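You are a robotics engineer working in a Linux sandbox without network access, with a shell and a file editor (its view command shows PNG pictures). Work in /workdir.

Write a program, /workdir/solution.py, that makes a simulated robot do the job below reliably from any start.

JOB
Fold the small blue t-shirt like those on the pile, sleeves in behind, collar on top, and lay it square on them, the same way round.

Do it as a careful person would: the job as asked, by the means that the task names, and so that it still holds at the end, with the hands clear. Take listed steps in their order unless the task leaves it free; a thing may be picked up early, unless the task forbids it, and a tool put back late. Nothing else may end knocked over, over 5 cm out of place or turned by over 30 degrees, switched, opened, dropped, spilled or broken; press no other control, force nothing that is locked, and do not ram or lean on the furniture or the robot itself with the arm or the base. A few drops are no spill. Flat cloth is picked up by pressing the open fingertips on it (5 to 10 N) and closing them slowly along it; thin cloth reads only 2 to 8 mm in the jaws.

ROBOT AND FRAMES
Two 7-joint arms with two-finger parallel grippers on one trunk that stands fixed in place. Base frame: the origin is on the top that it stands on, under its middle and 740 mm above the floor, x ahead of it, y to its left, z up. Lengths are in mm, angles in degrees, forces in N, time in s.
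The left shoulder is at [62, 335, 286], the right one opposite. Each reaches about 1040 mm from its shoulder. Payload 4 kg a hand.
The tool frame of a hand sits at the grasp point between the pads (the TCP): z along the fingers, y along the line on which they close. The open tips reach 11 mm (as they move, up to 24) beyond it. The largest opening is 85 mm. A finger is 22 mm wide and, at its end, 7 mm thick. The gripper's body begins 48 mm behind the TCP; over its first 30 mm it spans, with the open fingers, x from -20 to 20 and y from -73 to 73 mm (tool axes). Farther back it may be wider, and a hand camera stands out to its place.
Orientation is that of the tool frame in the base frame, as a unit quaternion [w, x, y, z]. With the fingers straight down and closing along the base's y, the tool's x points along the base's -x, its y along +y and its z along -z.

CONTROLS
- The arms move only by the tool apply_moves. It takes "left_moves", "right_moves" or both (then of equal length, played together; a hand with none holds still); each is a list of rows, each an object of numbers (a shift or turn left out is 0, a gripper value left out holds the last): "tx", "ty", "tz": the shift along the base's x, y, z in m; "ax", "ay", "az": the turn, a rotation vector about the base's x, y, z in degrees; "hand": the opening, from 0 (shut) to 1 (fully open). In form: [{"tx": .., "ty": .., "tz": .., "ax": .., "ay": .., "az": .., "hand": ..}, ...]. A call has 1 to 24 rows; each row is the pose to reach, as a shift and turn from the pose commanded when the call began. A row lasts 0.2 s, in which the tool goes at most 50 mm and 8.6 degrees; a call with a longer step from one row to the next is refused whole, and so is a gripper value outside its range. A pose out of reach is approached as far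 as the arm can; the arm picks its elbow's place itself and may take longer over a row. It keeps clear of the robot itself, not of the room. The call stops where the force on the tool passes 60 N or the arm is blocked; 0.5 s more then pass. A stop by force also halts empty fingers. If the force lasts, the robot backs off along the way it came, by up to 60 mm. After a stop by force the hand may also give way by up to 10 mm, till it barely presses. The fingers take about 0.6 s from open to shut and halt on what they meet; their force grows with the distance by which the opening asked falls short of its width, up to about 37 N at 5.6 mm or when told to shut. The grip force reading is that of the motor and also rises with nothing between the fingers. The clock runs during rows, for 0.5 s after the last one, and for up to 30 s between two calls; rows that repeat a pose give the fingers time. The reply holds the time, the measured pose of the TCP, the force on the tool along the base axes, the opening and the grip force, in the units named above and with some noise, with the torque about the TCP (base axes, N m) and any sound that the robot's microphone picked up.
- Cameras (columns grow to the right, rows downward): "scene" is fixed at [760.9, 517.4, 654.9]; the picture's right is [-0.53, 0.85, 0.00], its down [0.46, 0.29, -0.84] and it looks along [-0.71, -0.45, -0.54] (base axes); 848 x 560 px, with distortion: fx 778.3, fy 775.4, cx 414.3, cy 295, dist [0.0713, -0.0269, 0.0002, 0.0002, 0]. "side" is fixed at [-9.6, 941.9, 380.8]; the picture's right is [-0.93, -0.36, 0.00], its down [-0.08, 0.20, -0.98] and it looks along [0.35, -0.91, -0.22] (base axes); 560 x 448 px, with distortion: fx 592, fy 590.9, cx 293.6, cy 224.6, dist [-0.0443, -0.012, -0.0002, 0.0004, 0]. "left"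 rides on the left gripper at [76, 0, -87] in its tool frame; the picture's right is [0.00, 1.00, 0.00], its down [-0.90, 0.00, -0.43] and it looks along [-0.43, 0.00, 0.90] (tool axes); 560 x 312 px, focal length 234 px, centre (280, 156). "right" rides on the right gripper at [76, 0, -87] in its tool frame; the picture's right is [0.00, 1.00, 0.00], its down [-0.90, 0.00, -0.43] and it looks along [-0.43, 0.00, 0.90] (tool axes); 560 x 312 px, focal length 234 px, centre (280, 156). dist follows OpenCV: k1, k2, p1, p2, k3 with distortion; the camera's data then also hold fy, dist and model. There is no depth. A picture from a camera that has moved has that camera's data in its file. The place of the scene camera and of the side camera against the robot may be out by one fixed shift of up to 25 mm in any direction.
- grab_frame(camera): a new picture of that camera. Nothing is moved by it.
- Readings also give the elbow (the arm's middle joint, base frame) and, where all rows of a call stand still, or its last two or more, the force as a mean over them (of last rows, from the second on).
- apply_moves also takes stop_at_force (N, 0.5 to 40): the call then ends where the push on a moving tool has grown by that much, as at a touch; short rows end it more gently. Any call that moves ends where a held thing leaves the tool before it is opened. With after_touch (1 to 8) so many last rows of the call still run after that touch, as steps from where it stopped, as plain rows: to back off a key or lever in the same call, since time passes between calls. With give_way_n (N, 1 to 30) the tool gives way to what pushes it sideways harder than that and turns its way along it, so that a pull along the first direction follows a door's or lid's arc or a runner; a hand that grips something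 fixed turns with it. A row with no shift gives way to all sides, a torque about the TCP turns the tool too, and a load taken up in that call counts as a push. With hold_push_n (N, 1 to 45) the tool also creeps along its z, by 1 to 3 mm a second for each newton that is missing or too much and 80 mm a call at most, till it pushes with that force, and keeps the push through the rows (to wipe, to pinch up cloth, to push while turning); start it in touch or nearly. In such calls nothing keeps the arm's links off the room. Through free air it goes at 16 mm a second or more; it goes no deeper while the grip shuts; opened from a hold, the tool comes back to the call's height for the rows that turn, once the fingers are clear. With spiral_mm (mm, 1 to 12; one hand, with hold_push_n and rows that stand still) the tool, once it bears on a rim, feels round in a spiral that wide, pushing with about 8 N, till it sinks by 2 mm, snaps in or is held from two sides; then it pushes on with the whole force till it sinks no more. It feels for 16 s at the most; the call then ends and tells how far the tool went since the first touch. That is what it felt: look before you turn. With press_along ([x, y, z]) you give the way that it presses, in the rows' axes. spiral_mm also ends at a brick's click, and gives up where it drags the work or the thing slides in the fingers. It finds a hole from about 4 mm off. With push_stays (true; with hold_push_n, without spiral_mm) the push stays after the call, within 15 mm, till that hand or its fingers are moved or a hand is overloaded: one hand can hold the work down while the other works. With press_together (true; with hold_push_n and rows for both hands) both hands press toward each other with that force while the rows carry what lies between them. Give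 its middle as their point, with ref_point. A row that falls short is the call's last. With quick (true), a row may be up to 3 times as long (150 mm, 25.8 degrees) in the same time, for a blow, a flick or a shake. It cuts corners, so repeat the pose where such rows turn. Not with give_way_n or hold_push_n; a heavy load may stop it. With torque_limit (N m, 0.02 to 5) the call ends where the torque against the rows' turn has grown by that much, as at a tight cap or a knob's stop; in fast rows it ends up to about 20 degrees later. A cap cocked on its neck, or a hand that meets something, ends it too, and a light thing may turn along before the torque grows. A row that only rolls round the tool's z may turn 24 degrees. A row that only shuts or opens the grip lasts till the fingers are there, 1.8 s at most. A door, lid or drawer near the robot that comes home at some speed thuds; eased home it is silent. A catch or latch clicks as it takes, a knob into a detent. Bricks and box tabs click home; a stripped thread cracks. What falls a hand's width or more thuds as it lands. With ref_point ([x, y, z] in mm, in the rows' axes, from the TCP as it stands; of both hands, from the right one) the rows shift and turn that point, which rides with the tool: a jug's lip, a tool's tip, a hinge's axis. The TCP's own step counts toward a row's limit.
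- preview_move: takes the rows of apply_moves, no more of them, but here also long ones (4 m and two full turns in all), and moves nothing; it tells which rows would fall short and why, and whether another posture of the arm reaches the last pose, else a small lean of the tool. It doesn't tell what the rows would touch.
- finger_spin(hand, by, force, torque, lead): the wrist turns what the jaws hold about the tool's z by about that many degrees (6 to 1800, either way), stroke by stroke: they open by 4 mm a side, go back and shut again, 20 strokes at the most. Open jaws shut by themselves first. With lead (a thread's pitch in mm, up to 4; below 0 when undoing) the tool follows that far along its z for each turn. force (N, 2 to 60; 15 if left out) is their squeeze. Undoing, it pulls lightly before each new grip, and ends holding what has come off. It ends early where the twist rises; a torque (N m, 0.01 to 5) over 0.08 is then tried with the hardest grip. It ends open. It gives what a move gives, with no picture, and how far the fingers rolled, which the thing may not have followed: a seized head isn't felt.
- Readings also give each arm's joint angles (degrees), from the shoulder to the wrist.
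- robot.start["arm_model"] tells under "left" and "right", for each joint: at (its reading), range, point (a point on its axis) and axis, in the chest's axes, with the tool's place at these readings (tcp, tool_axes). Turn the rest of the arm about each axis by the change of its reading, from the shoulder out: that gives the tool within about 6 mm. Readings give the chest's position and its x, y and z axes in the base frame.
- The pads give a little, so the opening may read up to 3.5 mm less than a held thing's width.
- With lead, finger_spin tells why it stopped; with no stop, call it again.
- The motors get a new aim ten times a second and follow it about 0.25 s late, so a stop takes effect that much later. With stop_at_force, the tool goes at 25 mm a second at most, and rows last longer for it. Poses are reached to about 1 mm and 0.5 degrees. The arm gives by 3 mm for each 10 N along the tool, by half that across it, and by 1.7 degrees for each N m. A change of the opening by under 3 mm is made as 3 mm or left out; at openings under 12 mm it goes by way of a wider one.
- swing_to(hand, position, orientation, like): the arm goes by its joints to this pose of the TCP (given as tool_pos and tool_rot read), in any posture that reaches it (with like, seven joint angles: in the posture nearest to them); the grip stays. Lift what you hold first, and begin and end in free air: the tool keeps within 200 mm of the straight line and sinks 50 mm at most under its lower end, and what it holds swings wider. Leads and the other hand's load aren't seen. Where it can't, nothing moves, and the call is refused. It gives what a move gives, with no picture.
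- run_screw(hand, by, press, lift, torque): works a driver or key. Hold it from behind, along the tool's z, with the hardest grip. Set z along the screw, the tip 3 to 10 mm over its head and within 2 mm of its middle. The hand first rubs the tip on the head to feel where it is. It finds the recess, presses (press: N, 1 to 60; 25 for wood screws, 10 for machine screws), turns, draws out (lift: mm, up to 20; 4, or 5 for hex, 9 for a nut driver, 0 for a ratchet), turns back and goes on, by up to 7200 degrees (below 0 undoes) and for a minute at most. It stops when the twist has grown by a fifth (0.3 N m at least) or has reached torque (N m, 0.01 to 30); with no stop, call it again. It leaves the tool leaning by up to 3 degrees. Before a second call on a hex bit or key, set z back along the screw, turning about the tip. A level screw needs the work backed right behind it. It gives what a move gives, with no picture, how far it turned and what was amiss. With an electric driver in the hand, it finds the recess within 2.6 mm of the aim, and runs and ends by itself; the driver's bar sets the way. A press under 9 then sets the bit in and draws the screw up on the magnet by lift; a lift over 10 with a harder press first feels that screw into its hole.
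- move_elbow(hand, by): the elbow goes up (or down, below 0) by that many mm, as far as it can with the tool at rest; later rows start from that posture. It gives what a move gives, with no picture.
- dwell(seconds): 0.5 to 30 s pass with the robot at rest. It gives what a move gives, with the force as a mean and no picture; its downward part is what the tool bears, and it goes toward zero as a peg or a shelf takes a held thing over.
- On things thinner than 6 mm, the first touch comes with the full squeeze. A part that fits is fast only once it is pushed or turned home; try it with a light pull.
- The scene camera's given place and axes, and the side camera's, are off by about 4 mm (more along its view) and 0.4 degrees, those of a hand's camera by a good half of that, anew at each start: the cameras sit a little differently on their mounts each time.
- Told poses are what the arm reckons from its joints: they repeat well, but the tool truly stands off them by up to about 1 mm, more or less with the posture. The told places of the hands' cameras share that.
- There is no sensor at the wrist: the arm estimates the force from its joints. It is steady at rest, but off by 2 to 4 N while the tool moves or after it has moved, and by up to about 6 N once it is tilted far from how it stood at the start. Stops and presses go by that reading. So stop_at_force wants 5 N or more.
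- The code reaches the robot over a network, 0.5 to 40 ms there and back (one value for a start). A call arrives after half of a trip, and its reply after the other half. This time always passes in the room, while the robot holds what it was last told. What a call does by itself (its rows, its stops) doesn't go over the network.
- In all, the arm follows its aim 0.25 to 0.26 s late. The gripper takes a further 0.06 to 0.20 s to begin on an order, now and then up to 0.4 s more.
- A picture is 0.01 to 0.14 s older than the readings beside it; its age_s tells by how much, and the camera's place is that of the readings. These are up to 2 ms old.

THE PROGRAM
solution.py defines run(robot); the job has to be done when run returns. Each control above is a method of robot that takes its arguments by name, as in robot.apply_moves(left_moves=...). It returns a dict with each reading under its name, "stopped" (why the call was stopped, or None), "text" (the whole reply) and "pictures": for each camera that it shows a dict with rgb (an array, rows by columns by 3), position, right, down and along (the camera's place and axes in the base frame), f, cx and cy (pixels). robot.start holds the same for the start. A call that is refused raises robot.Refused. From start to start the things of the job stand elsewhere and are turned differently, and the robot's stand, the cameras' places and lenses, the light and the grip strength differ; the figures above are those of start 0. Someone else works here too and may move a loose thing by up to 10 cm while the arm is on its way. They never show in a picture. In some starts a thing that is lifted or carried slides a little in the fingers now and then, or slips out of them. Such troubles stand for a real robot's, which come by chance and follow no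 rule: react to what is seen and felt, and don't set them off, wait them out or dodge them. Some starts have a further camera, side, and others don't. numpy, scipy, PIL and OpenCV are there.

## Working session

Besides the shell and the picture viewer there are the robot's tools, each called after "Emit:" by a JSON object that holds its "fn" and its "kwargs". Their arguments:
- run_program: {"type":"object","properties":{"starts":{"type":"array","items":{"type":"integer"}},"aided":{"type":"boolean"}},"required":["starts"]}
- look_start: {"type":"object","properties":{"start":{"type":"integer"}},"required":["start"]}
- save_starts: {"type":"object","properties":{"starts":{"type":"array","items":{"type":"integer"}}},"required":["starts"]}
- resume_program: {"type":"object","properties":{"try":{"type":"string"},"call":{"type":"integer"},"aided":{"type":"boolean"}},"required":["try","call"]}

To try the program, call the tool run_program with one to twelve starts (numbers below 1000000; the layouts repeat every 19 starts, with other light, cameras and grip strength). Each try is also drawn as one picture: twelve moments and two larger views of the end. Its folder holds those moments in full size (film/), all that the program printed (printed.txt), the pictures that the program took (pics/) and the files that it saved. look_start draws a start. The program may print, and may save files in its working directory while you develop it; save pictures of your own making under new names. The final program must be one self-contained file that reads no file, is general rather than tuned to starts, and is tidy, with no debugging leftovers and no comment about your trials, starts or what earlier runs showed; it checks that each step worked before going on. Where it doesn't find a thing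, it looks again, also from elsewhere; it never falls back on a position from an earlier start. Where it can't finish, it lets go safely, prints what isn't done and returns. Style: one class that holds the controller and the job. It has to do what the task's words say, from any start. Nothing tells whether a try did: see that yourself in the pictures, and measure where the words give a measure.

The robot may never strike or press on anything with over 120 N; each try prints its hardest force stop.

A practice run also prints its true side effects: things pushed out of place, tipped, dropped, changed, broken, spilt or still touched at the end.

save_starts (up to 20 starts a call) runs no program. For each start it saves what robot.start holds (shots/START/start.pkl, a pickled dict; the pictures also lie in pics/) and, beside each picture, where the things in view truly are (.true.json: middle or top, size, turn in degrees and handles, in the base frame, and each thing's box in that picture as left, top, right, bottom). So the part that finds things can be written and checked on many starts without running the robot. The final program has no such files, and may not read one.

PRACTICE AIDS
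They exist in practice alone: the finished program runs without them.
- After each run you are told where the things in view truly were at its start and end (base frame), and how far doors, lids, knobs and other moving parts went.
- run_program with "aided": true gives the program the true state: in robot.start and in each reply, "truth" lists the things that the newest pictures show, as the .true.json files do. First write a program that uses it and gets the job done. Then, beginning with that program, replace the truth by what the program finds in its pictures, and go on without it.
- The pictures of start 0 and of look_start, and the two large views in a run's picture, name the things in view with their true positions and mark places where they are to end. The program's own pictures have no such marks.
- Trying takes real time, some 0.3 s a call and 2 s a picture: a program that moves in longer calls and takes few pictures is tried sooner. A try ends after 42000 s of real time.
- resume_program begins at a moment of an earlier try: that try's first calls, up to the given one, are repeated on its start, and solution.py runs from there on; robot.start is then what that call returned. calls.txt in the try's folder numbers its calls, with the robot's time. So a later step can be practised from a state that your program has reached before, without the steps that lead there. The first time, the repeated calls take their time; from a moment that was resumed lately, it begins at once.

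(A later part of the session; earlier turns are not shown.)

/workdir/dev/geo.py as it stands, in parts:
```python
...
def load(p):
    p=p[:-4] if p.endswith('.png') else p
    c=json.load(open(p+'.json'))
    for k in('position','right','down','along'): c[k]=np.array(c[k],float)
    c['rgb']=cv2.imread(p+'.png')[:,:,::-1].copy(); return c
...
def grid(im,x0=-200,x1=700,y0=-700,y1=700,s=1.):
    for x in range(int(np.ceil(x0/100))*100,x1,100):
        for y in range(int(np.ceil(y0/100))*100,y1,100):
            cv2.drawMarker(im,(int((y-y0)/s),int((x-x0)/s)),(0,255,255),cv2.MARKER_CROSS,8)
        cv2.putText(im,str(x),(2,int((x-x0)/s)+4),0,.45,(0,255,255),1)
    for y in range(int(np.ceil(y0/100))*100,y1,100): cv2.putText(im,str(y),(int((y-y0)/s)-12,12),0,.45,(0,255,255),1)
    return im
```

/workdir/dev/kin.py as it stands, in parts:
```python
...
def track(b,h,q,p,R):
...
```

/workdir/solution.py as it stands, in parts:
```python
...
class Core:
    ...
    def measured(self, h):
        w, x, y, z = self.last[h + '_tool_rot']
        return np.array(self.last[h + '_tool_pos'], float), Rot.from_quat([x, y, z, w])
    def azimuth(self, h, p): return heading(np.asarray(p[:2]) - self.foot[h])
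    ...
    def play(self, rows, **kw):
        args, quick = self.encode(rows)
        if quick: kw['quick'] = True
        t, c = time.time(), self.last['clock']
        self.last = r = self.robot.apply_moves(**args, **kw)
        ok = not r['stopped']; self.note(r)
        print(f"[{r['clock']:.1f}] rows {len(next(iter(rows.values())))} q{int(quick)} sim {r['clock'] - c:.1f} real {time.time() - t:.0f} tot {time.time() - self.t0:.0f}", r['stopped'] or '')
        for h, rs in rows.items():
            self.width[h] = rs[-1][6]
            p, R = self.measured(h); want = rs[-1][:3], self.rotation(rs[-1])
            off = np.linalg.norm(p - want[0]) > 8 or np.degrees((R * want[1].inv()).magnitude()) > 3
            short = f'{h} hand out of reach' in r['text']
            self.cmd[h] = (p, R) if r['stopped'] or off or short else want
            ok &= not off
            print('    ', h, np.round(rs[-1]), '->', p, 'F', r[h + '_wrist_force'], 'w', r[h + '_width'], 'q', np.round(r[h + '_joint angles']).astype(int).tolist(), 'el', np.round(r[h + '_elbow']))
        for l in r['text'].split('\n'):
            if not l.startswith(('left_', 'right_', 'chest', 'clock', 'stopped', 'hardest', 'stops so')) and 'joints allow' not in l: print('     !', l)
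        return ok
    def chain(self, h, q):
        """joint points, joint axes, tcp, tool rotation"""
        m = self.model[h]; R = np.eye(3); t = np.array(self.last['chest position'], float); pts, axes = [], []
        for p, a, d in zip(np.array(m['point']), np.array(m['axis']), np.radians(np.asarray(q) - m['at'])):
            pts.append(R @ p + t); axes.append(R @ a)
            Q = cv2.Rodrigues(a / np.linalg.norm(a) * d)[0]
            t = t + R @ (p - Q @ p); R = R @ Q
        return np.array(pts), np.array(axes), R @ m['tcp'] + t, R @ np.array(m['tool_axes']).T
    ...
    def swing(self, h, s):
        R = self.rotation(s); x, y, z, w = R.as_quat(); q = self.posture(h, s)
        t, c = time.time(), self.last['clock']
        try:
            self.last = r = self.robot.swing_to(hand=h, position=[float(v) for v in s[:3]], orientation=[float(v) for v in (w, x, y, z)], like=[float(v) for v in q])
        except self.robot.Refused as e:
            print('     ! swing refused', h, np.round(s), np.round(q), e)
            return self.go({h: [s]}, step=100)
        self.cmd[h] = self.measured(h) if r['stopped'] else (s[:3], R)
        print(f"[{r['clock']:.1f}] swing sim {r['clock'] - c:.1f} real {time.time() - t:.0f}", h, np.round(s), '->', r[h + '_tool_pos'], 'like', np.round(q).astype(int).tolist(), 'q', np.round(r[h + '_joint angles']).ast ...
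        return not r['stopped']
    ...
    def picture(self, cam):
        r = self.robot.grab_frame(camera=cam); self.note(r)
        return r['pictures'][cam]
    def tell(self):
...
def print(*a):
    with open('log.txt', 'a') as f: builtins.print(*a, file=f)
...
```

View /workdir/pics/m.png

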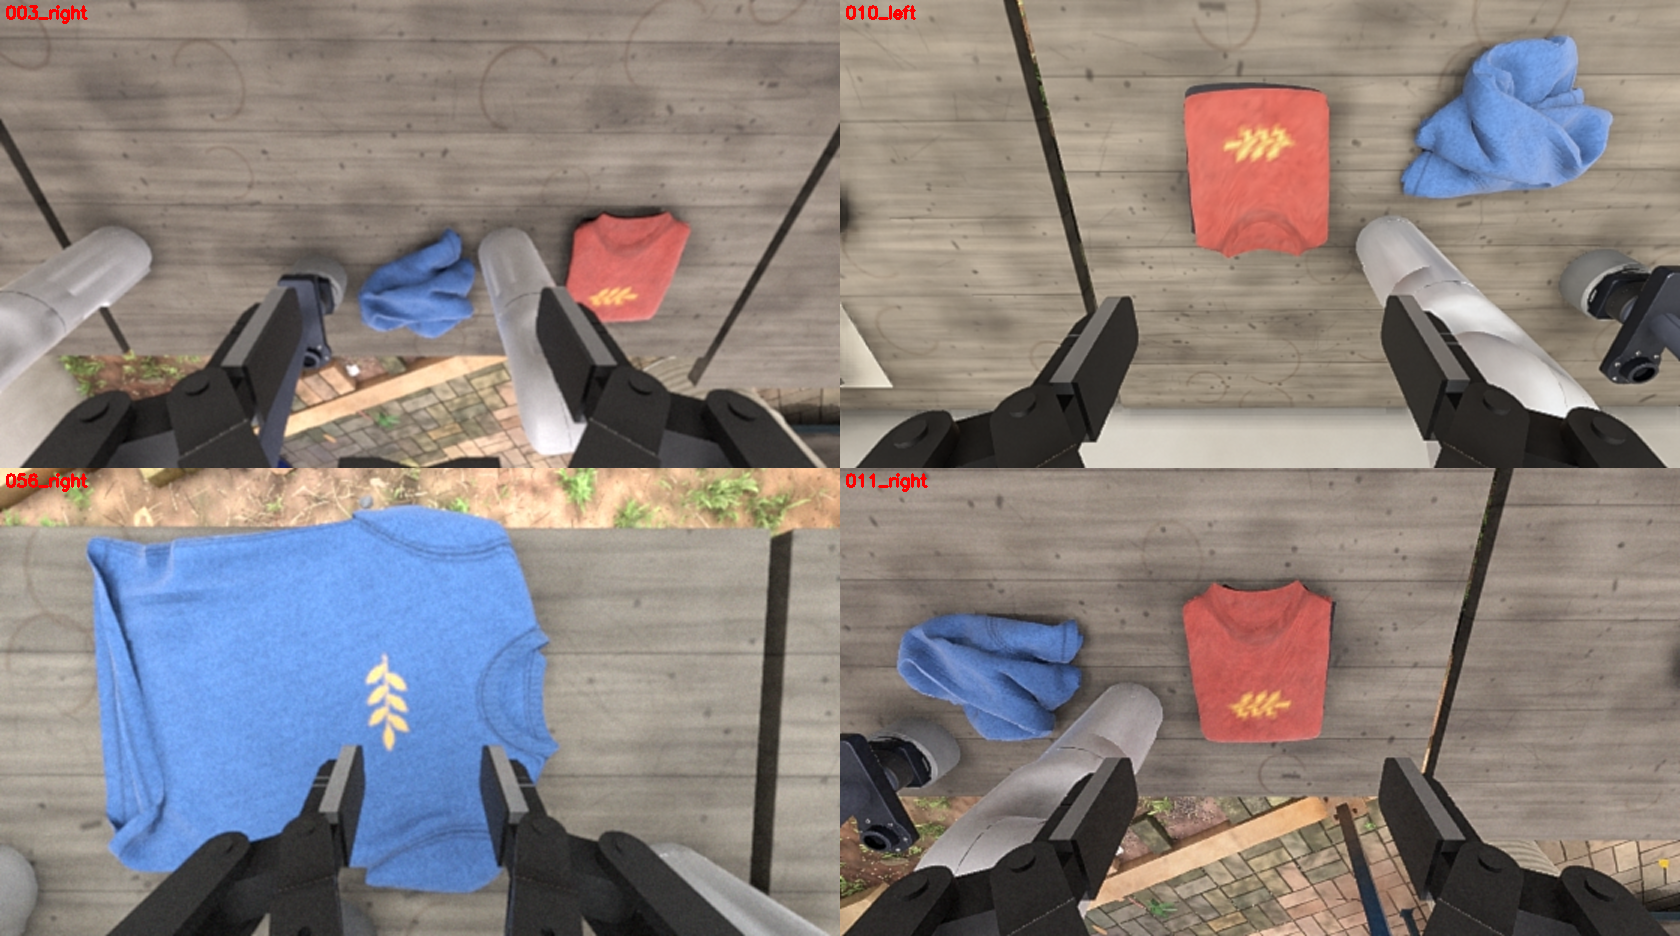

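```bash
mkdir -p /workdir/dev/src; cd /workdir/dev; cat > src/1_head.py <<'E'
"""Folds the blue t-shirt and lays it on the pile of folded ones.

The shirt is spread out face down, both sides are folded in with their sleeves, the collar half is
folded over the hem half, and the packet is carried to the pile. Every step is planned from new
pictures of the hand cameras and checked in the next ones.

Lengths are in mm, angles in degrees. A hand's pose is a vector of seven numbers: the place of its
shut fingertips (x, y, z), the heading on which its camera stands out, the lean of its fingers
toward x and y, and its opening. A pair holds the poses of the left and the right hand.
"""
import itertools
import builtins, time, traceback  # dev

import cv2
import numpy as np
from scipy import ndimage
from scipy.spatial import cKDTree
from scipy.spatial.distance import cdist
from scipy.spatial.transform import Rotation

# The robot.
HANDS = ('left', 'right')
SIDES = (1, -1)
SHOULDERS = np.array([[60., 330, 286], [60, -330, 286]])
UPPER_ARM, FOREARM, WRIST_TO_TIP, TCP_TO_TIP = 421, 314, 334, 24
HAND_BALLS = np.array([  # x, y, z from the fingertips, radius, growth of y with the opening
    [0, 6, -20, 13, .5], [0, -6, -20, 13, -.5], [0, 25, -79, 24, .25], [0, -25, -79, 24, -.25],
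    [0, 0, -134, 44, 0], [-38, 0, -129, 26, 0], [76, 0, -111, 24, 0], [48, 0, -170, 36, 0],
    [0, 0, -195, 42, 0], [0, 0, -260, 45, 0], [0, 0, -334, 55, 0]])
RADII = np.r_[HAND_BALLS[:, 3], 48, 48, 48, 60, 52, 52, 52, 52]
MAST = (([0, 0, 0], [0, 0, 40], 52), ([-75, 0, 80], [45, 0, 80], 40), ([0, 0, 100], [-190, 0, 800], 22))
VIEW = np.array([[225., 150, 262, 0, 18, 0, 85], [225, -150, 262, 0, 18, 0, 85]])
PARK = np.array([[300., 430, 330, 0, 5, 0, 85], [300, -430, 330, 0, 5, 0, 85]])
UNUSABLE = 60  # the cost from which a pose is not used

# The map of the table, and the part of it that the hands work on.
MAP_ORIGIN, MAP_SHAPE, MAP_STEP = np.array([-240., -800]), (380, 800), 2.
NEAR_X, FAR_X = -80, 388

# The shirt: across from its middle, and along from its hem.
HALF_WIDTH, LENGTH, ARMPIT = 155, 425, 235
BODY = np.array([[-155., 0], [155, 0], [155, 380], [52, 422], [0, 412], [-52, 422], [-155, 380]])


def log(*a):  # dev
    with open('log.txt', 'a') as f: builtins.print(*[np.round(x).astype(int).tolist() if isinstance(x, np.ndarray) else round(float(x), 2) if isinstance(x, (float, np.floating)) else x for x in a], file=f)  # dev
def unit(angle):
    return np.stack([np.cos(np.radians(angle)), np.sin(np.radians(angle))], -1)


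def heading(vector):
    return np.degrees(np.arctan2(vector[..., 1], vector[..., 0]))


def wrap(angle):
    return (angle + 180) % 360 - 180


def norm(vector):
    return np.linalg.norm(vector, axis=-1)


class ShirtFolder:
    def __init__(self, robot):
        self.robot = robot
        self.reading = robot.start
        self.pair = np.array([self.measured(k) for k in (0, 1)])
        self.grid = np.stack(np.indices(MAP_SHAPE), -1) * MAP_STEP + MAP_ORIGIN
        self.pictures = []
        self.cloth = self.motif = None
        self.t0 = time.time(); self.shots = 0; self.marks = []  # dev

E
cat > src/2_arms.py <<'E'
    # ------------------------------------------------------------------ the arms' geometry

    @staticmethod
    def rotation(pose):
        lean = np.stack([pose[..., 5], -pose[..., 4], 0 * pose[..., 4]], -1)
        down = 180 * np.concatenate([unit(pose[..., 3] / 2), 0 * pose[..., :1]], -1)
        return Rotation.from_rotvec(lean, degrees=True) * Rotation.from_rotvec(down, degrees=True)

    def tool_point(self, pose):
        return pose[:3] - self.rotation(pose).apply([0, 0, TCP_TO_TIP])

    def read(self, k, name):
        return np.array(self.reading[f'{HANDS[k]}_{name}'], float)

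    def measured(self, k):
        axes = Rotation.from_quat(np.roll(self.read(k, 'tool_rot'), -1)).as_matrix()
        tip = self.read(k, 'tool_pos') + TCP_TO_TIP * axes[:, 2]
        lean = np.degrees(np.arccos(np.clip(-axes[2, 2], -1, 1))) * unit(heading(axes[:, 2]))
        camera = heading(Rotation.from_rotvec([-lean[1], lean[0], 0], degrees=True).apply(axes[:, 0]))
        rough = heading(tip - SHOULDERS[k]) - SIDES[k] * self.read(k, 'joint angles')[6]
        return np.r_[tip, rough + wrap(camera - rough), lean, self.read(k, 'width')]

    def arm(self, k, poses):
        """For each pose, with the elbow up: the balls that cover the arm, and how far its joints are overstrained."""
        axes = self.rotation(poses).as_matrix()
        fingers = axes[:, :, 2]
        wrist = poses[:, :3] - WRIST_TO_TIP * fingers
        span = wrist - SHOULDERS[k]
        radius, reach, out = norm(span[:, :2]), norm(span), unit(heading(span))
        rise = np.arctan2(span[:, 2], radius) + np.arccos(
            np.clip((reach ** 2 + UPPER_ARM ** 2 - FOREARM ** 2) / (2 * reach * UPPER_ARM), -1, 1))
        elbow = SHOULDERS[k] + UPPER_ARM * np.c_[out * np.cos(rise)[:, None], np.sin(rise)]
        fore = (wrist - elbow) / norm(wrist - elbow)[:, None]
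        in_tool = np.einsum('ni,nij->nj', fore, axes)
        bend = np.degrees(np.arccos(np.clip(in_tool[:, 2], -1, 1)))
        flex = np.degrees(np.arcsin(np.clip((np.cross(fore, fingers)[:, :2] * unit(heading(span) + 90)).sum(1), -1, 1)))
        rough = poses[:, 3] - heading(span)
        roll = rough + wrap(heading(in_tool) - rough)
        strain = np.maximum(0, [254 - reach, reach - 712, 70 - radius, 4 * (bend - 110), 4 * (10 - flex),
                                4 * (abs(roll) - 160), 4 * (abs(heading(span)) - 150)]).sum(0)
        local = HAND_BALLS[:, :3] + poses[:, 6, None, None] * np.outer(HAND_BALLS[:, 4], [0, 1, 0])
        links = [wrist + (elbow - wrist) * t for t in (.25, .5, .75, 1)]
        links += [elbow + (SHOULDERS[k] - elbow) * t for t in (.2, .4, .6, .8)]
        hand = poses[:, None, :3] + np.einsum('nij,nmj->nmi', axes, local)
        return np.concatenate([hand, np.stack(links, 1)], 1), strain

    @staticmethod
    def room(k, balls):
        """The least distance of an arm from the mast, the arms' feet, the table and the wall."""
        def gaps(start, end, radius):
            start, way = np.array(start, float), np.subtract(end, start)
            along = np.clip((balls - start) @ way / (way @ way), 0, 1)
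            return norm(balls - start - along[..., None] * way) - radius - RADII

        found = [gaps(*part).min(1) for part in MAST]
        for j, top in enumerate(SHOULDERS):
            count = len(HAND_BALLS) if j == k else len(RADII)
            found.append(gaps(top * [1, 1, 0], top, 50)[:, :count].min(1))
            found.append(gaps(top - [0, 0, 10], top, 72)[:, :count].min(1))
        found.append((balls[:, 4:, 2] - RADII[4:]).min(1))
        found.append((510 - balls[..., 0] - RADII).min(1))
        found.append((balls[..., 0] - RADII + 280).min(1))
        return np.min(found, 0)

    @staticmethod
    def crowding(gap):
        return (np.maximum(0, 22 - gap) / 7) ** 2 + 10 * np.maximum(0, 5 - gap)

    def choose(self, options):
        """Picks the cheapest pair from each hand's (poses, costs). Returns its cost and the pair."""
        kept = []
        for k, (poses, costs) in enumerate(options):
            balls, strain = self.arm(k, poses)
            costs = costs + 6 * strain + self.crowding(self.room(k, balls))
            order = np.argsort(costs)
            order = np.r_[order[:20], order[20:120:4]]
            kept.append((poses[order], costs[order], balls[order]))
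        for count in (1, None):
            (left, left_costs, left_balls), (right, right_costs, right_balls) = ([a[:count] for a in b] for b in kept)
            gap = cdist(left_balls.reshape(-1, 3), right_balls.reshape(-1, 3)).reshape(len(left), -1, len(right), len(RADII))
            between = self.crowding(((gap - RADII).min(3) - RADII[:, None]).min(1))
            if not between.any():
                break
        total = left_costs[:, None] + right_costs + between
        i, j = np.unravel_index(np.argmin(total), total.shape)
        return total[i, j], np.array([left[i], right[j]])

    def leaned(self, pair):
        """The pair with the fingers leaned as little away from the wish as reach and room allow, and its cost."""
        changes = np.array(list(itertools.product(range(-45, 46, 5), repeat=2)), float)
        costs = (norm(changes) / 20) ** 2
        return self.choose([(pose + np.pad(changes, ((0, 0), (4, 1))), costs) for pose in pair])

    def way(self, start, goal):
        """Pairs that lead through free air from start to goal."""
        change = goal - start
        count = int(max(norm(change[:, :3]).max() / 110, abs(change[:, 3]).max() / 44)) + 1
        apart = min(norm(pair[0, :2] - pair[1, :2]) for pair in (start, goal))
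        path = []
        for step in range(1, count):
            pair = start + change * step / count
            between = pair[0, :2] - pair[1, :2]
            pair[:, :2] += np.outer(SIDES, between) * max(0, min(apart, 300) / norm(between) - 1) / 2
            path.append(self.leaned(pair)[1])
        return path + [goal]

    # ------------------------------------------------------------------ moving

    def encode(self, path):
        """The rows of a path, for the hands that move in it."""
        moves = {}
        for k, start in enumerate(self.pair):
            if all(np.allclose(pair[k], start) for pair in path):
                continue
            rows, opening = [], start[6]
            for pair in path:
                shift = (self.tool_point(pair[k]) - self.tool_point(start)) / 1000
                turn = (self.rotation(pair[k]) * self.rotation(start).inv()).as_rotvec(degrees=True)
                rows.append(dict(zip(('tx', 'ty', 'tz', 'ax', 'ay', 'az'), np.r_[shift, turn].tolist())))
                if pair[k, 6] != opening:
                    opening = pair[k, 6]
                    rows[-1]['hand'] = float(np.clip(opening / 85, 0, 1))
            moves[HANDS[k] + '_moves'] = rows
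        return moves

    def reachable(self, path):
        picked = [path[i] for i in np.unique(np.linspace(0, len(path) - 1, 24).round().astype(int))]
        try:
            text = self.robot.preview_move(**self.encode(picked))['text']
        except self.robot.Refused:
            log('   preview refused', traceback.format_exc()[-200:])  # dev
            return False
        if 'short' in text: log('   preview', len(picked), text[:260])  # dev
        return 'short' not in text

    def go(self, path, stride=100.):
        """Plays a path at stride mm a row. Tells whether the hands got to its end."""
        rows, at = [], self.pair
        for goal in path:
            change = goal - at
            count = int(max(norm(change[:, :3]).max() / stride, norm(change[:, 3:6]).max() / 22)) + 1
            rows += [np.c_[(at + change * step / count)[:, :6], goal[:, 6]] for step in range(1, count + 1)]
            at = goal
        for first in range(0, len(rows), 24):
            part = rows[first:first + 24]
            moves = self.encode(part)
            if not moves:
                continue
            steps = np.diff([self.pair] + part, axis=0)
            quick = norm(steps[..., :3]).max() > 45 or norm(steps[..., 3:6]).max() > 7.5
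            self.reading = self.robot.apply_moves(**moves, **({'quick': True} if quick else {}))
            self.pair = part[-1].copy()
            self.report(len(part))  # dev
            arrived = not self.reading['stopped']
            for k in (0, 1):
                pose = self.measured(k)
                off = norm(pose[:3] - self.pair[k, :3]) > 14 or norm(pose[3:6] - self.pair[k, 3:6]) > 6
                if off or self.reading['stopped'] or f'{HANDS[k]} hand out of reach' in self.reading['text']:
                    self.pair[k, :6] = pose[:6]
                    self.pair[k, 6] = pose[6] if self.reading['stopped'] else self.pair[k, 6]
                arrived = arrived and not off
            if not arrived:
                return False
        return True

    def report(self, n):  # dev
        r = self.reading; log(f"  [{r['clock']:.1f}] rows {n} real {time.time() - self.t0:.0f}", r['stopped'] or '')  # dev
        for k in (0, 1): log('     ', HANDS[k][0], self.pair[k], 'err', (self.measured(k) - self.pair[k])[:4], 'F', self.read(k, 'wrist_force'), 'w', r[HANDS[k] + '_width'], 'q', self.read(k, 'joint angles'), 'el', self.read(k, 'elbow'))  # dev
        for l in r['text'].split('\n'):  # dev
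            if not l.startswith(('left_', 'right_', 'chest', 'clock', 'stopped', 'hardest', 'stops so')) and 'joints allow' not in l: log('     !', l[:250])  # dev
    def swing(self, k, pose):
        """Takes an arm to a pose by its joints, into the posture with the elbow up."""
        out = heading(pose[:3] - self.rotation(pose).apply([0, 0, WRIST_TO_TIP]) - SHOULDERS[k])
        like = np.array([-SIDES[k] * out, -10, 0, 110, 0, 65, -SIDES[k] * (pose[3] - out)])
        try:
            self.reading = self.robot.swing_to(hand=HANDS[k], position=self.tool_point(pose).tolist(), like=like.tolist(),
                                               orientation=np.roll(self.rotation(pose).as_quat(), 1).tolist())
        except self.robot.Refused:
            log('   swing refused', traceback.format_exc()[-200:])  # dev
            return
        self.pair[k] = self.measured(k)
        self.report('swing')  # dev

    def travel(self, goal):
        """Takes the empty hands to a pair in free air, and untwists an arm whose elbow has wandered."""
        if not self.go(self.way(self.pair, goal)):
            for k in np.argsort(-self.pair[:, 1] * SIDES):
                self.swing(k, PARK[k])
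            self.go(self.way(self.pair, goal))
        for k in (0, 1):
            if abs(self.read(k, 'joint angles')[2]) > 40:
                self.swing(k, goal[k] + [0, 0, 30, 0, 0, 0, 0])
        if not self.go([goal]):
            raise RuntimeError('the arms do not get where they should')

E
cat > src/3_see.py <<'E'
    # ------------------------------------------------------------------ seeing

    def picture(self, k):
        """A picture of a hand's camera, with its blueness, its redness and the part not hidden by the fingers."""
        picture = dict(self.robot.grab_frame(camera=HANDS[k])['pictures'][HANDS[k]])
        red, green, blue = cv2.split(cv2.GaussianBlur(picture['rgb'].astype(np.float32), (0, 0), .8))
        rows, columns = np.indices(red.shape)
        free = rows < 165
        if self.pair[k, 6] > 80:
            aside = abs(columns - picture['cx'])
            free = (rows < 190) | (aside < 74) & (rows < 298) | (rows < 165 + .4 * aside) & (aside > 130)
        picture.update(blue=(blue - red) / (blue + red + 30), red=(red - green) / (red + green + 30),
                       free=free.astype(np.float32), shade=np.log(picture['rgb'].astype(np.float32).sum(2) + 10))
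        return picture

    @staticmethod
    def sample(picture, layer, places, height):
        """A layer of a picture at places (rows by columns by x, y) of a level plane."""
        rays = np.concatenate([places, np.full_like(places[..., :1], height)], -1) - picture['position']
        scale = picture['f'] / np.maximum(rays @ picture['along'], 1)
        columns = picture['cx'] - .5 + rays @ picture['right'] * scale
        rows = picture['cy'] - .5 + rays @ picture['down'] * scale
        return cv2.remap(picture[layer], columns.astype(np.float32), rows.astype(np.float32), cv2.INTER_LINEAR)

    def mosaic(self, pictures, layer, places, height):
        """A layer at places, each from the nearest camera that sees it. Not a number where none does."""
        values, nearest = np.full(places.shape[:2], np.nan), np.full(places.shape[:2], np.inf)
        for picture in pictures:
            distance = norm(places - picture['position'][:2]) / picture['position'][2]
            use = (self.sample(picture, 'free', places, height) > .99) & (distance < nearest)
            values[use], nearest[use] = self.sample(picture, layer, places, height)[use], distance[use]
        return values

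    def patch(self, values, sure, edge):
        """The largest patch on the table whose values pass sure, out to where they fall below edge."""
        core = ndimage.binary_opening(values > sure, iterations=2)
        labels, count = ndimage.label(ndimage.binary_dilation(core, iterations=4) & (values > edge))
        sizes = ndimage.sum(self.grid[..., 0] < FAR_X + 20, labels, np.arange(1, count + 1))
        if count == 0 or sizes.max() * MAP_STEP ** 2 < 5000:
            return np.zeros(MAP_SHAPE, bool)
        return labels == np.argmax(sizes) + 1

    def map_cloth(self, pictures, height):
        """Maps the shirt and its printed motif. Tells whether all of the shirt is in the pictures."""
        blue = self.mosaic(pictures, 'blue', self.grid, height)
        self.pictures = pictures
        self.cloth = ndimage.binary_fill_holes(self.patch(blue, .19, .11))
        self.motif = ndimage.binary_erosion(self.cloth, iterations=3) & (blue < 0)
        return self.cloth.any() and np.isnan(blue[ndimage.binary_dilation(self.cloth, iterations=2)]).sum() < 25

    def look(self, height=5.):
        """Maps the shirt from above, with more views as long as part of it is hidden."""
        pictures = []
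        for shift in ([0, 0, 0, 0, 0], [-40, 20, 90, -15, -22], [80, 230, 100, 0, -12], [40, 330, 130, 20, -22]):
            x, y, z, turn, lean = shift
            self.travel(VIEW + [[x, side * y, z, side * turn, lean, 0, 0] for side in SIDES])
            pictures += [self.picture(k) for k in (0, 1)]
            if self.map_cloth(pictures, height):
                break
        self.snap(height)  # dev
        if not self.cloth.any():
            raise RuntimeError('the blue shirt is not to be seen')

    def snap(self, height=5.):  # dev
        self.shots += 1; log('LOOK', self.shots, 'area', int(self.cloth.sum() * 4), 'motif', int(self.motif.sum() * 4), 'clock', self.reading['clock'])  # dev
        G = np.stack(np.indices((400, 1000)), -1) * 1.5 + [-130, -750]  # dev
        ps = [dict(p, **{str(c): p['rgb'][..., c].astype(np.float32) for c in range(3)}) for p in self.pictures]  # dev
        self.image = np.nan_to_num(np.stack([self.mosaic(ps, str(c), G, height) for c in (2, 1, 0)], -1)).astype(np.uint8); self.mark([])  # dev
    def mark(self, points, colour=(0, 0, 255), text='', line=False):  # dev
        P = ((np.reshape(points, (-1, 2)) - [-130, -750]) / 1.5)[:, ::-1].round().astype(np.int32)  # dev
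        if line: cv2.polylines(self.image, [P], True, colour, 1)  # dev
        for p in P[:0 if line else None]: cv2.circle(self.image, tuple(map(int, p)), 4, colour, -1)  # dev
        if text: cv2.putText(self.image, text, (400, 50), 0, 1, colour, 2)  # dev
        cv2.imwrite(f'look{self.shots:02d}.jpg', self.image)  # dev
    @staticmethod
    def at(layer, places):
        """A map's values at places."""
        index = np.round((np.asarray(places) - MAP_ORIGIN) / MAP_STEP).astype(int)
        return layer[tuple(np.moveaxis(np.clip(index, 0, np.subtract(MAP_SHAPE, 1)), -1, 0))]

    def depth(self):
        """How far each place of the map lies inside the shirt's outline; below zero outside."""
        inside, outside = (ndimage.distance_transform_edt(mask) for mask in (self.cloth, ~self.cloth))
        return MAP_STEP * np.where(self.cloth, inside - .5, .5 - outside)

    @staticmethod
    def outline(mask):
        """Points 2 mm apart round a patch, counter-clockwise."""
        contours = cv2.findContours(mask.astype(np.uint8), cv2.RETR_EXTERNAL, cv2.CHAIN_APPROX_NONE)[0]
        points = max(contours, key=len)[:, 0, ::-1] * MAP_STEP + MAP_ORIGIN
        points = ndimage.gaussian_filter1d(points, 1.2, axis=0, mode='wrap')
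        run = np.r_[0, np.cumsum(norm(np.diff(points, axis=0)))]
        return np.stack([np.interp(np.arange(0, run[-1], 2), run, axis) for axis in points.T], 1)

    @staticmethod
    def corners(line):
        """The indices of an outline's corners."""
        angles = (heading(np.roll(line, 12, 0) - line) - heading(np.roll(line, -12, 0) - line)) % 360
        return np.flatnonzero((angles < 140) & (angles == ndimage.minimum_filter1d(angles, 21, mode='wrap')))

    @staticmethod
    def straight(line, corner, way):
        """The straight piece of an outline that begins at a corner and runs forward (1) or back (-1)."""
        points = line[(corner + way * np.arange(170)) % len(line)]
        for count in range(len(points), 10, -2):
            if abs((points[:count] - points[0]) @ unit(heading(points[count - 1] - points[0]) + 90)).max() < 9:
                break
        return points[:count]

    def stitching(self, edge):
        """The share of a counter-clockwise piece of the outline along which a dark seam runs."""
        inward = unit(heading(ndimage.gaussian_filter1d(np.gradient(edge, axis=0), 6, axis=0)) + 90)
        places = edge[:, None] + inward[:, None] * np.arange(4., 30)[:, None]
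        shade = np.nan_to_num(self.mosaic(self.pictures, 'shade', places, 5.))
        shade = ndimage.uniform_filter1d(shade, 13, axis=0)
        dips = np.minimum(shade[:, :-10], shade[:, 10:]) - shade[:, 5:-5]
        self.dips = dips.max(1)  # dev
        return np.mean(dips.max(1) > .03)

    def inset(self, point, depth=13.):
        """The place nearest to a point that lies so deep inside the shirt and where the table bears a pinch."""
        places = self.grid[(self.depth() >= depth) & (self.grid[..., 0] >= NEAR_X) & (self.grid[..., 0] <= FAR_X)]
        if not len(places):
            raise RuntimeError('the shirt lies out of reach')
        return places[np.argmin(norm(places - point))]

    def still_there(self, k, height):
        """Tells whether the shirt lies under a hovering hand as the map has it."""
        places = self.pair[k, :2] + np.stack(np.indices((61, 61)), -1) * 2. - 60
        blue = self.mosaic([self.picture(k)], 'blue', places, height)
        depth = self.at(self.depth(), places)
        wrong = (blue > .19) & (depth < -12) | (blue < .05) & (depth > 12) & ~self.at(self.motif, places)
        log('   hover wrong', int(wrong.sum()))  # dev
        return wrong.sum() < 250

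E
cat > src/4_carry.py <<'E'
    # ------------------------------------------------------------------ pinching, carrying, letting go

    @staticmethod
    def touching(poses, height):
        """The poses, set so high that the lowest edge of the fingertips is at that height."""
        poses = np.array(poses)
        half = poses[..., 6] / 2
        along, across = (abs(np.sin(np.radians((poses[..., 4:6] * unit(poses[..., 3] + turn)).sum(-1)))) for turn in (0, 90))
        poses[..., 2] = height + 11 * along + (half + 6) * across - 57 + np.sqrt(57 ** 2 - (half - 6.2) ** 2)
        return poses

    def pinches(self, grip, camera, opening, height):
        """Poses that pinch at a grip with both fingertips level, and their costs."""
        place, _, turns = grip
        turn, lean = (a.ravel() for a in np.meshgrid(np.unique(np.r_[np.linspace(*turns, 5), 0]), np.arange(-30, 37, 3.)))
        toward = unit(camera + turn)
        poses = np.c_[place + toward * np.clip(lean / 2, -5, 5)[:, None], 0 * turn, camera + turn,
                      toward * lean[:, None], 0 * turn + opening]
        return self.touching(poses, height), (turn / 25) ** 2 + (lean / 10) ** 2

    def plan(self, hands, grasp, cameras, route, twist):
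        """The pairs that carry the grips along a route from a grasp, and the worst cost among them."""
        route = np.concatenate([grasp[None, hands, :3], route])
        turns = np.linspace(0, twist or 0, len(route))
        if len(hands) == 2:
            turns = np.unwrap(heading(route[:, 0] - route[:, 1]), period=360)
        pair, path, worst = grasp, [], 0
        for points, turn in zip(route[1:], turns[1:] - turns[0]):
            pair = pair.copy()
            out = heading(points - SHOULDERS[hands])
            wish = np.clip(cameras + turn, out - 150, out + 150)
            fade = np.exp(-norm(points - pair[hands, :3]) / 120)[:, None]
            pair[hands] = np.c_[points, wish, pair[hands, 4:6] * fade, 0 * wish]
            cost, pair = self.leaned(pair)
            if twist is not None:
                cost += (((wish - cameras - turn) / 15) ** 2).sum()
            pair[hands, 2] = self.touching(pair[hands], points[:, 2])[:, 2]
            path.append(pair)
            worst = max(worst, cost)
            if worst > UNUSABLE:
                break
        return worst, path

    def plans(self, grips, routes, opening, height, twist):
        """All usable ways to take the grips along one of the routes, the best first."""
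        found = []
        for hands in map(list, itertools.permutations((0, 1), len(grips))):
            ways = []
            for k, (place, inward, _) in zip(hands, grips):
                out = heading(place - SHOULDERS[k, :2])
                ways.append([c for c in wrap(inward) + np.arange(-450, 451, 180) if abs(c - out) < 200])
            for cameras in itertools.product(*ways):
                options = [(PARK[k][None], np.zeros(1)) for k in (0, 1)]
                for k, grip, camera in zip(hands, grips, cameras):
                    options[k] = self.pinches(grip, camera, opening, height)
                cost, grasp = self.choose(options)
                for extra, route in routes if cost < UNUSABLE else ():
                    worst, path = self.plan(hands, grasp, np.array(cameras), np.array(route, float), twist)
                    if worst < UNUSABLE:
                        found.append((cost + worst + extra, hands, grasp, path))
        return sorted(found, key=lambda plan: plan[0])

    @staticmethod
    def changed(pair, hands, shift=(0, 0), up=0., opening=None):
        pair = pair.copy()
        pair[hands, :2] += shift
        pair[hands, 2] += up
        if opening is not None:
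            pair[hands, 6] = opening
        return pair

    def holding(self):
        return [k for k in (0, 1) if self.pair[k, 6] < 25 and .7 < self.read(k, 'width') < 25]

    def carry(self, grips, routes, stroke, opening=40., height=0., stride=60., twist=0.):
        """Pinches the shirt at one or two grips, takes them along the best route, and strokes the pinched cloth flat.

        A grip is a place, the heading into the cloth, and the range by which the jaws may be turned from it. A route
        is an extra cost and a list of the fingertips' places. twist is the turn of a single hand on the way, or None
        where it does not matter. Returns None where no plan is in reach, else whether the carry ran to its end.
        """
        t = time.time(); found = self.plans(grips, routes, opening, height, twist)  # dev
        log('  carry', [np.round(g[0]).tolist() for g in grips], 'plans', [(round(p[0], 1), p[1]) for p in found[:6]], 'took', time.time() - t)  # dev
        for _, hands, grasp, path in found[:6]:  # dev
        #> for _, hands, grasp, path in self.plans(grips, routes, opening, height, twist)[:6]:
            hover = self.leaned(self.changed(grasp, hands, up=115))[1]
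            opened = self.changed(path[-1], hands, np.multiply(stroke, .3), opening=22)
            stroked = self.changed(path[-1], hands, stroke, opening=22)
            stroked = self.leaned(stroked)[1]
            leave = [opened, stroked, self.changed(stroked, hands, up=35, opening=40)]
            leave.append(self.leaned(self.changed(stroked, hands, up=125, opening=40))[1])
            approach = self.way(self.pair, hover)
            if self.reachable(approach + [grasp] + path + leave[1:]):
                break
        else:
            return None
        self.mark([g[0] for g in grips]); self.mark(path[-1][hands, :2], (0, 255, 0))  # dev
        if not self.go(approach) or not all(self.still_there(k, height + 5) for k in hands):
            return False
        half = self.changed(grasp, hands, opening=opening / 2)
        half[hands] = self.touching(half[hands], height)
        shut = self.changed(half, hands, opening=0)
        if (self.go([self.changed(grasp, hands, up=up) for up in (55, 12, 0)] + [half, shut], 65)
                and self.go(path[:1], stride) and self.holding() == sorted(hands)
                and self.go(path[1:] + path[-1:], stride) and self.holding() == sorted(hands)):
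            return self.go(leave, 50) or self.let_go()
        return self.let_go()

    def let_go(self):
        """After a miss or a slip: lays down what is still held, well on the table, and lifts the open hands."""
        held = self.holding()
        log('  LET GO', held)  # dev
        empty = [k for k in (0, 1) if k not in held]
        self.go([self.changed(self.pair, empty, up=8, opening=40)])
        self.go([self.leaned(self.changed(self.pair, empty, up=np.maximum(0, 130 - self.pair[empty, 2])))[1]])
        if len(held) == 1 and self.pair[held[0], 2] > 100:
            k, goal = held[0], PARK.copy()
            goal[k] = np.r_[self.pair[k, :6], 0]
            self.go(self.way(self.pair, self.leaned(goal)[1]))
            goal[k, 0], goal[k, 3] = 260, -SIDES[k] * 45
            self.go(self.way(self.pair, self.leaned(goal)[1]), 70)
            goal[k, 1:3] = goal[k, 1] - np.sign(goal[k, 1]) * min(goal[k, 2], abs(goal[k, 1]) + 180), 20
            self.go(self.way(self.pair, self.leaned(goal)[1]), 70)
        elif held:
            goal = self.changed(self.pair, held, up=np.minimum(0, 70 - self.pair[held, 2]), opening=0)
            self.go(self.way(self.pair, self.leaned(goal)[1]), 70)
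        self.go([self.changed(self.pair, held, up=4, opening=50)])
        self.go([self.leaned(self.changed(self.pair, held, up=np.maximum(0, 160 - self.pair[held, 2])))[1]])
        return False

E
cat > src/5_spread.py <<'E'
    # ------------------------------------------------------------------ spreading the shirt out

    @staticmethod
    def swept(*keys):
        """The places of two grips along key frames of (x, y, z of their middle, heading of the first, distance)."""
        route = []
        for start, end in zip(np.array(keys[:-1], float), np.array(keys[1:], float)):
            count = int(max(norm((end - start)[:3]) / 118, abs(end - start)[3] / 30)) + 1
            for x, y, z, angle, distance in np.linspace(start, end, count + 1)[1:]:
                route.append([np.r_[[x, y] + sign * unit(angle) * distance / 2, z] for sign in SIDES])
        return route

    def lay_routes(self, places, distance, middle_x, hang, face_down=None):
        """Routes that lift the shirt by two places and lay it along the table.

        The face that looks the way the hands go comes to lie down. face_down is the heading, as the shirt lies now,
        of the face that should.
        """
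        middle, angle = np.mean(places, 0), heading(places[0] - places[1])
        routes = []
        for way, end in itertools.product(SIDES, range(-360, 361, 180)):
            if abs(end - angle) > 200:
                continue
            wrong = face_down is not None and way * unit(face_down + end - angle)[1] < 0
            keys = [[*middle, 0, angle, norm(places[0] - places[1])], [*middle, 40, angle, distance],
                    [250, np.clip(middle[1], -60, 60), hang * .7, angle, distance]]
            if abs(end - angle) > 30:
                keys += [[255, 0, hang + 10, angle, distance], [255, 0, hang + 15, end, distance]]
            keys += [[middle_x + 10, -way * 265, hang + 15, end, distance], [middle_x + 10, -way * 265, hang, end, distance],
                     [middle_x, way * 115, 30, end, distance], [middle_x, way * 155, 6, end, distance]]
            routes.append((abs(end - angle) / 45 + 40 * wrong, self.swept(*keys)))
        return routes

    def string_out(self, held):
        """Lifts the shirt by an outlying tip and draws it out along the table. Returns where it was let go."""
        line = self.outline(self.cloth)
        middle = self.grid[self.cloth].mean(0)
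        reach = norm(line - (middle if held is None else held))
        tips = np.flatnonzero(reach == ndimage.maximum_filter1d(reach, 31, mode='wrap'))
        for i in np.r_[tips[np.argsort(-reach[tips])], np.arange(0, len(line), 30)]:
            inward = heading(line[norm(line - line[i]) < 45].mean(0) - line[i] +
                             3 * unit(heading(line[(i + 5) % len(line)] - line[i - 5]) + 90))
            place = self.inset(line[i] + 14 * unit(inward), 9)
            routes = []
            for way in SIDES:
                keys = [[*place, 0], [*place, 40], [*(place + middle) / 2, 220], [max(middle[0], 150), np.clip(middle[1], -170, 170), 480],
                        [260, -way * 190, 520], [260, way * 310, 45], [260, way * 350, 12]]
                routes.append((0, np.array(self.swept(*np.pad(keys, ((0, 0), (0, 2)))))[:, :1]))
            done = self.carry([(place, inward, (-30, 30))], routes, (0, 0), height=2, stride=80, twist=None)
            if done is not None:
                return self.pair[np.argmin(self.pair[:, 2]), :2] if done else None
        raise RuntimeError('no part of the shirt is in reach')

    def free_the_hem(self, held):
        """Where one hem corner lies free: lifts the shirt by it and by its side, so that the whole hem is laid out."""
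        line = self.outline(self.cloth)
        found = []
        for corner, way in itertools.product(self.corners(line), SIDES):
            hem, side = self.straight(line, corner, way), self.straight(line, corner, -way)
            if min(len(hem), len(side)) < 58:
                continue
            angle = abs(wrap(heading(hem[45] - hem[5]) - heading(side[55] - side[5])))
            seam = self.stitching(hem[8:58][::way]) - self.stitching(side[14:58][::-way]) / 2
            log('   corner', line[corner], way, 'len', 2 * len(hem), 2 * len(side), 'angle', angle, 'seam', seam)  # dev
            if abs(angle - 90) < 22 and seam > .45:
                away = 0 if held is None else norm(line[corner] - held) / 400
                found.append((seam + away - abs(angle - 90) / 40, way, side))
        for _, way, side in sorted(found, key=lambda item: -item[0]):
            places = np.array([self.inset(side[0]), self.inset(side[min(len(side) - 8, 82)])])
            distance = norm(places[0] - places[1])
            inward = heading(places[1] - places[0]) - way * 90
            grips = [(places[0], inward, sorted((-way * 15, way * 45))), (places[1], inward, (-25, 25))]
            self.mark([], text='side')  # dev
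            if distance > 100 and self.lay(grips, self.lay_routes(places, distance, 255, 410)) is not None:
                return True
        return False

    def lay(self, grips, routes):
        return self.carry(grips, routes, None)

    def find_hem(self):
        """The hem's two corners, counter-clockwise, where the whole hem lies on the outline; else None."""
        line = self.outline(self.cloth)
        inside = np.stack(np.meshgrid(np.arange(-145, 146, 10), np.arange(10, 400, 10)), -1)
        best, hem = .5, None
        for i, j in itertools.permutations(self.corners(line), 2):
            edge = np.roll(line, -i, 0)[:(j - i) % len(line) + 1]
            chord, angle = norm(line[j] - line[i]), heading(line[j] - line[i])
            if not 255 < chord < 335 or 2 * len(edge) > 1.2 * chord:
                continue
            cover = self.at(self.cloth, (line[i] + line[j]) / 2 + inside @ unit(np.array([angle, angle + 90]))).mean()
            score = self.stitching(edge) + 5 * max(0, cover - .85)
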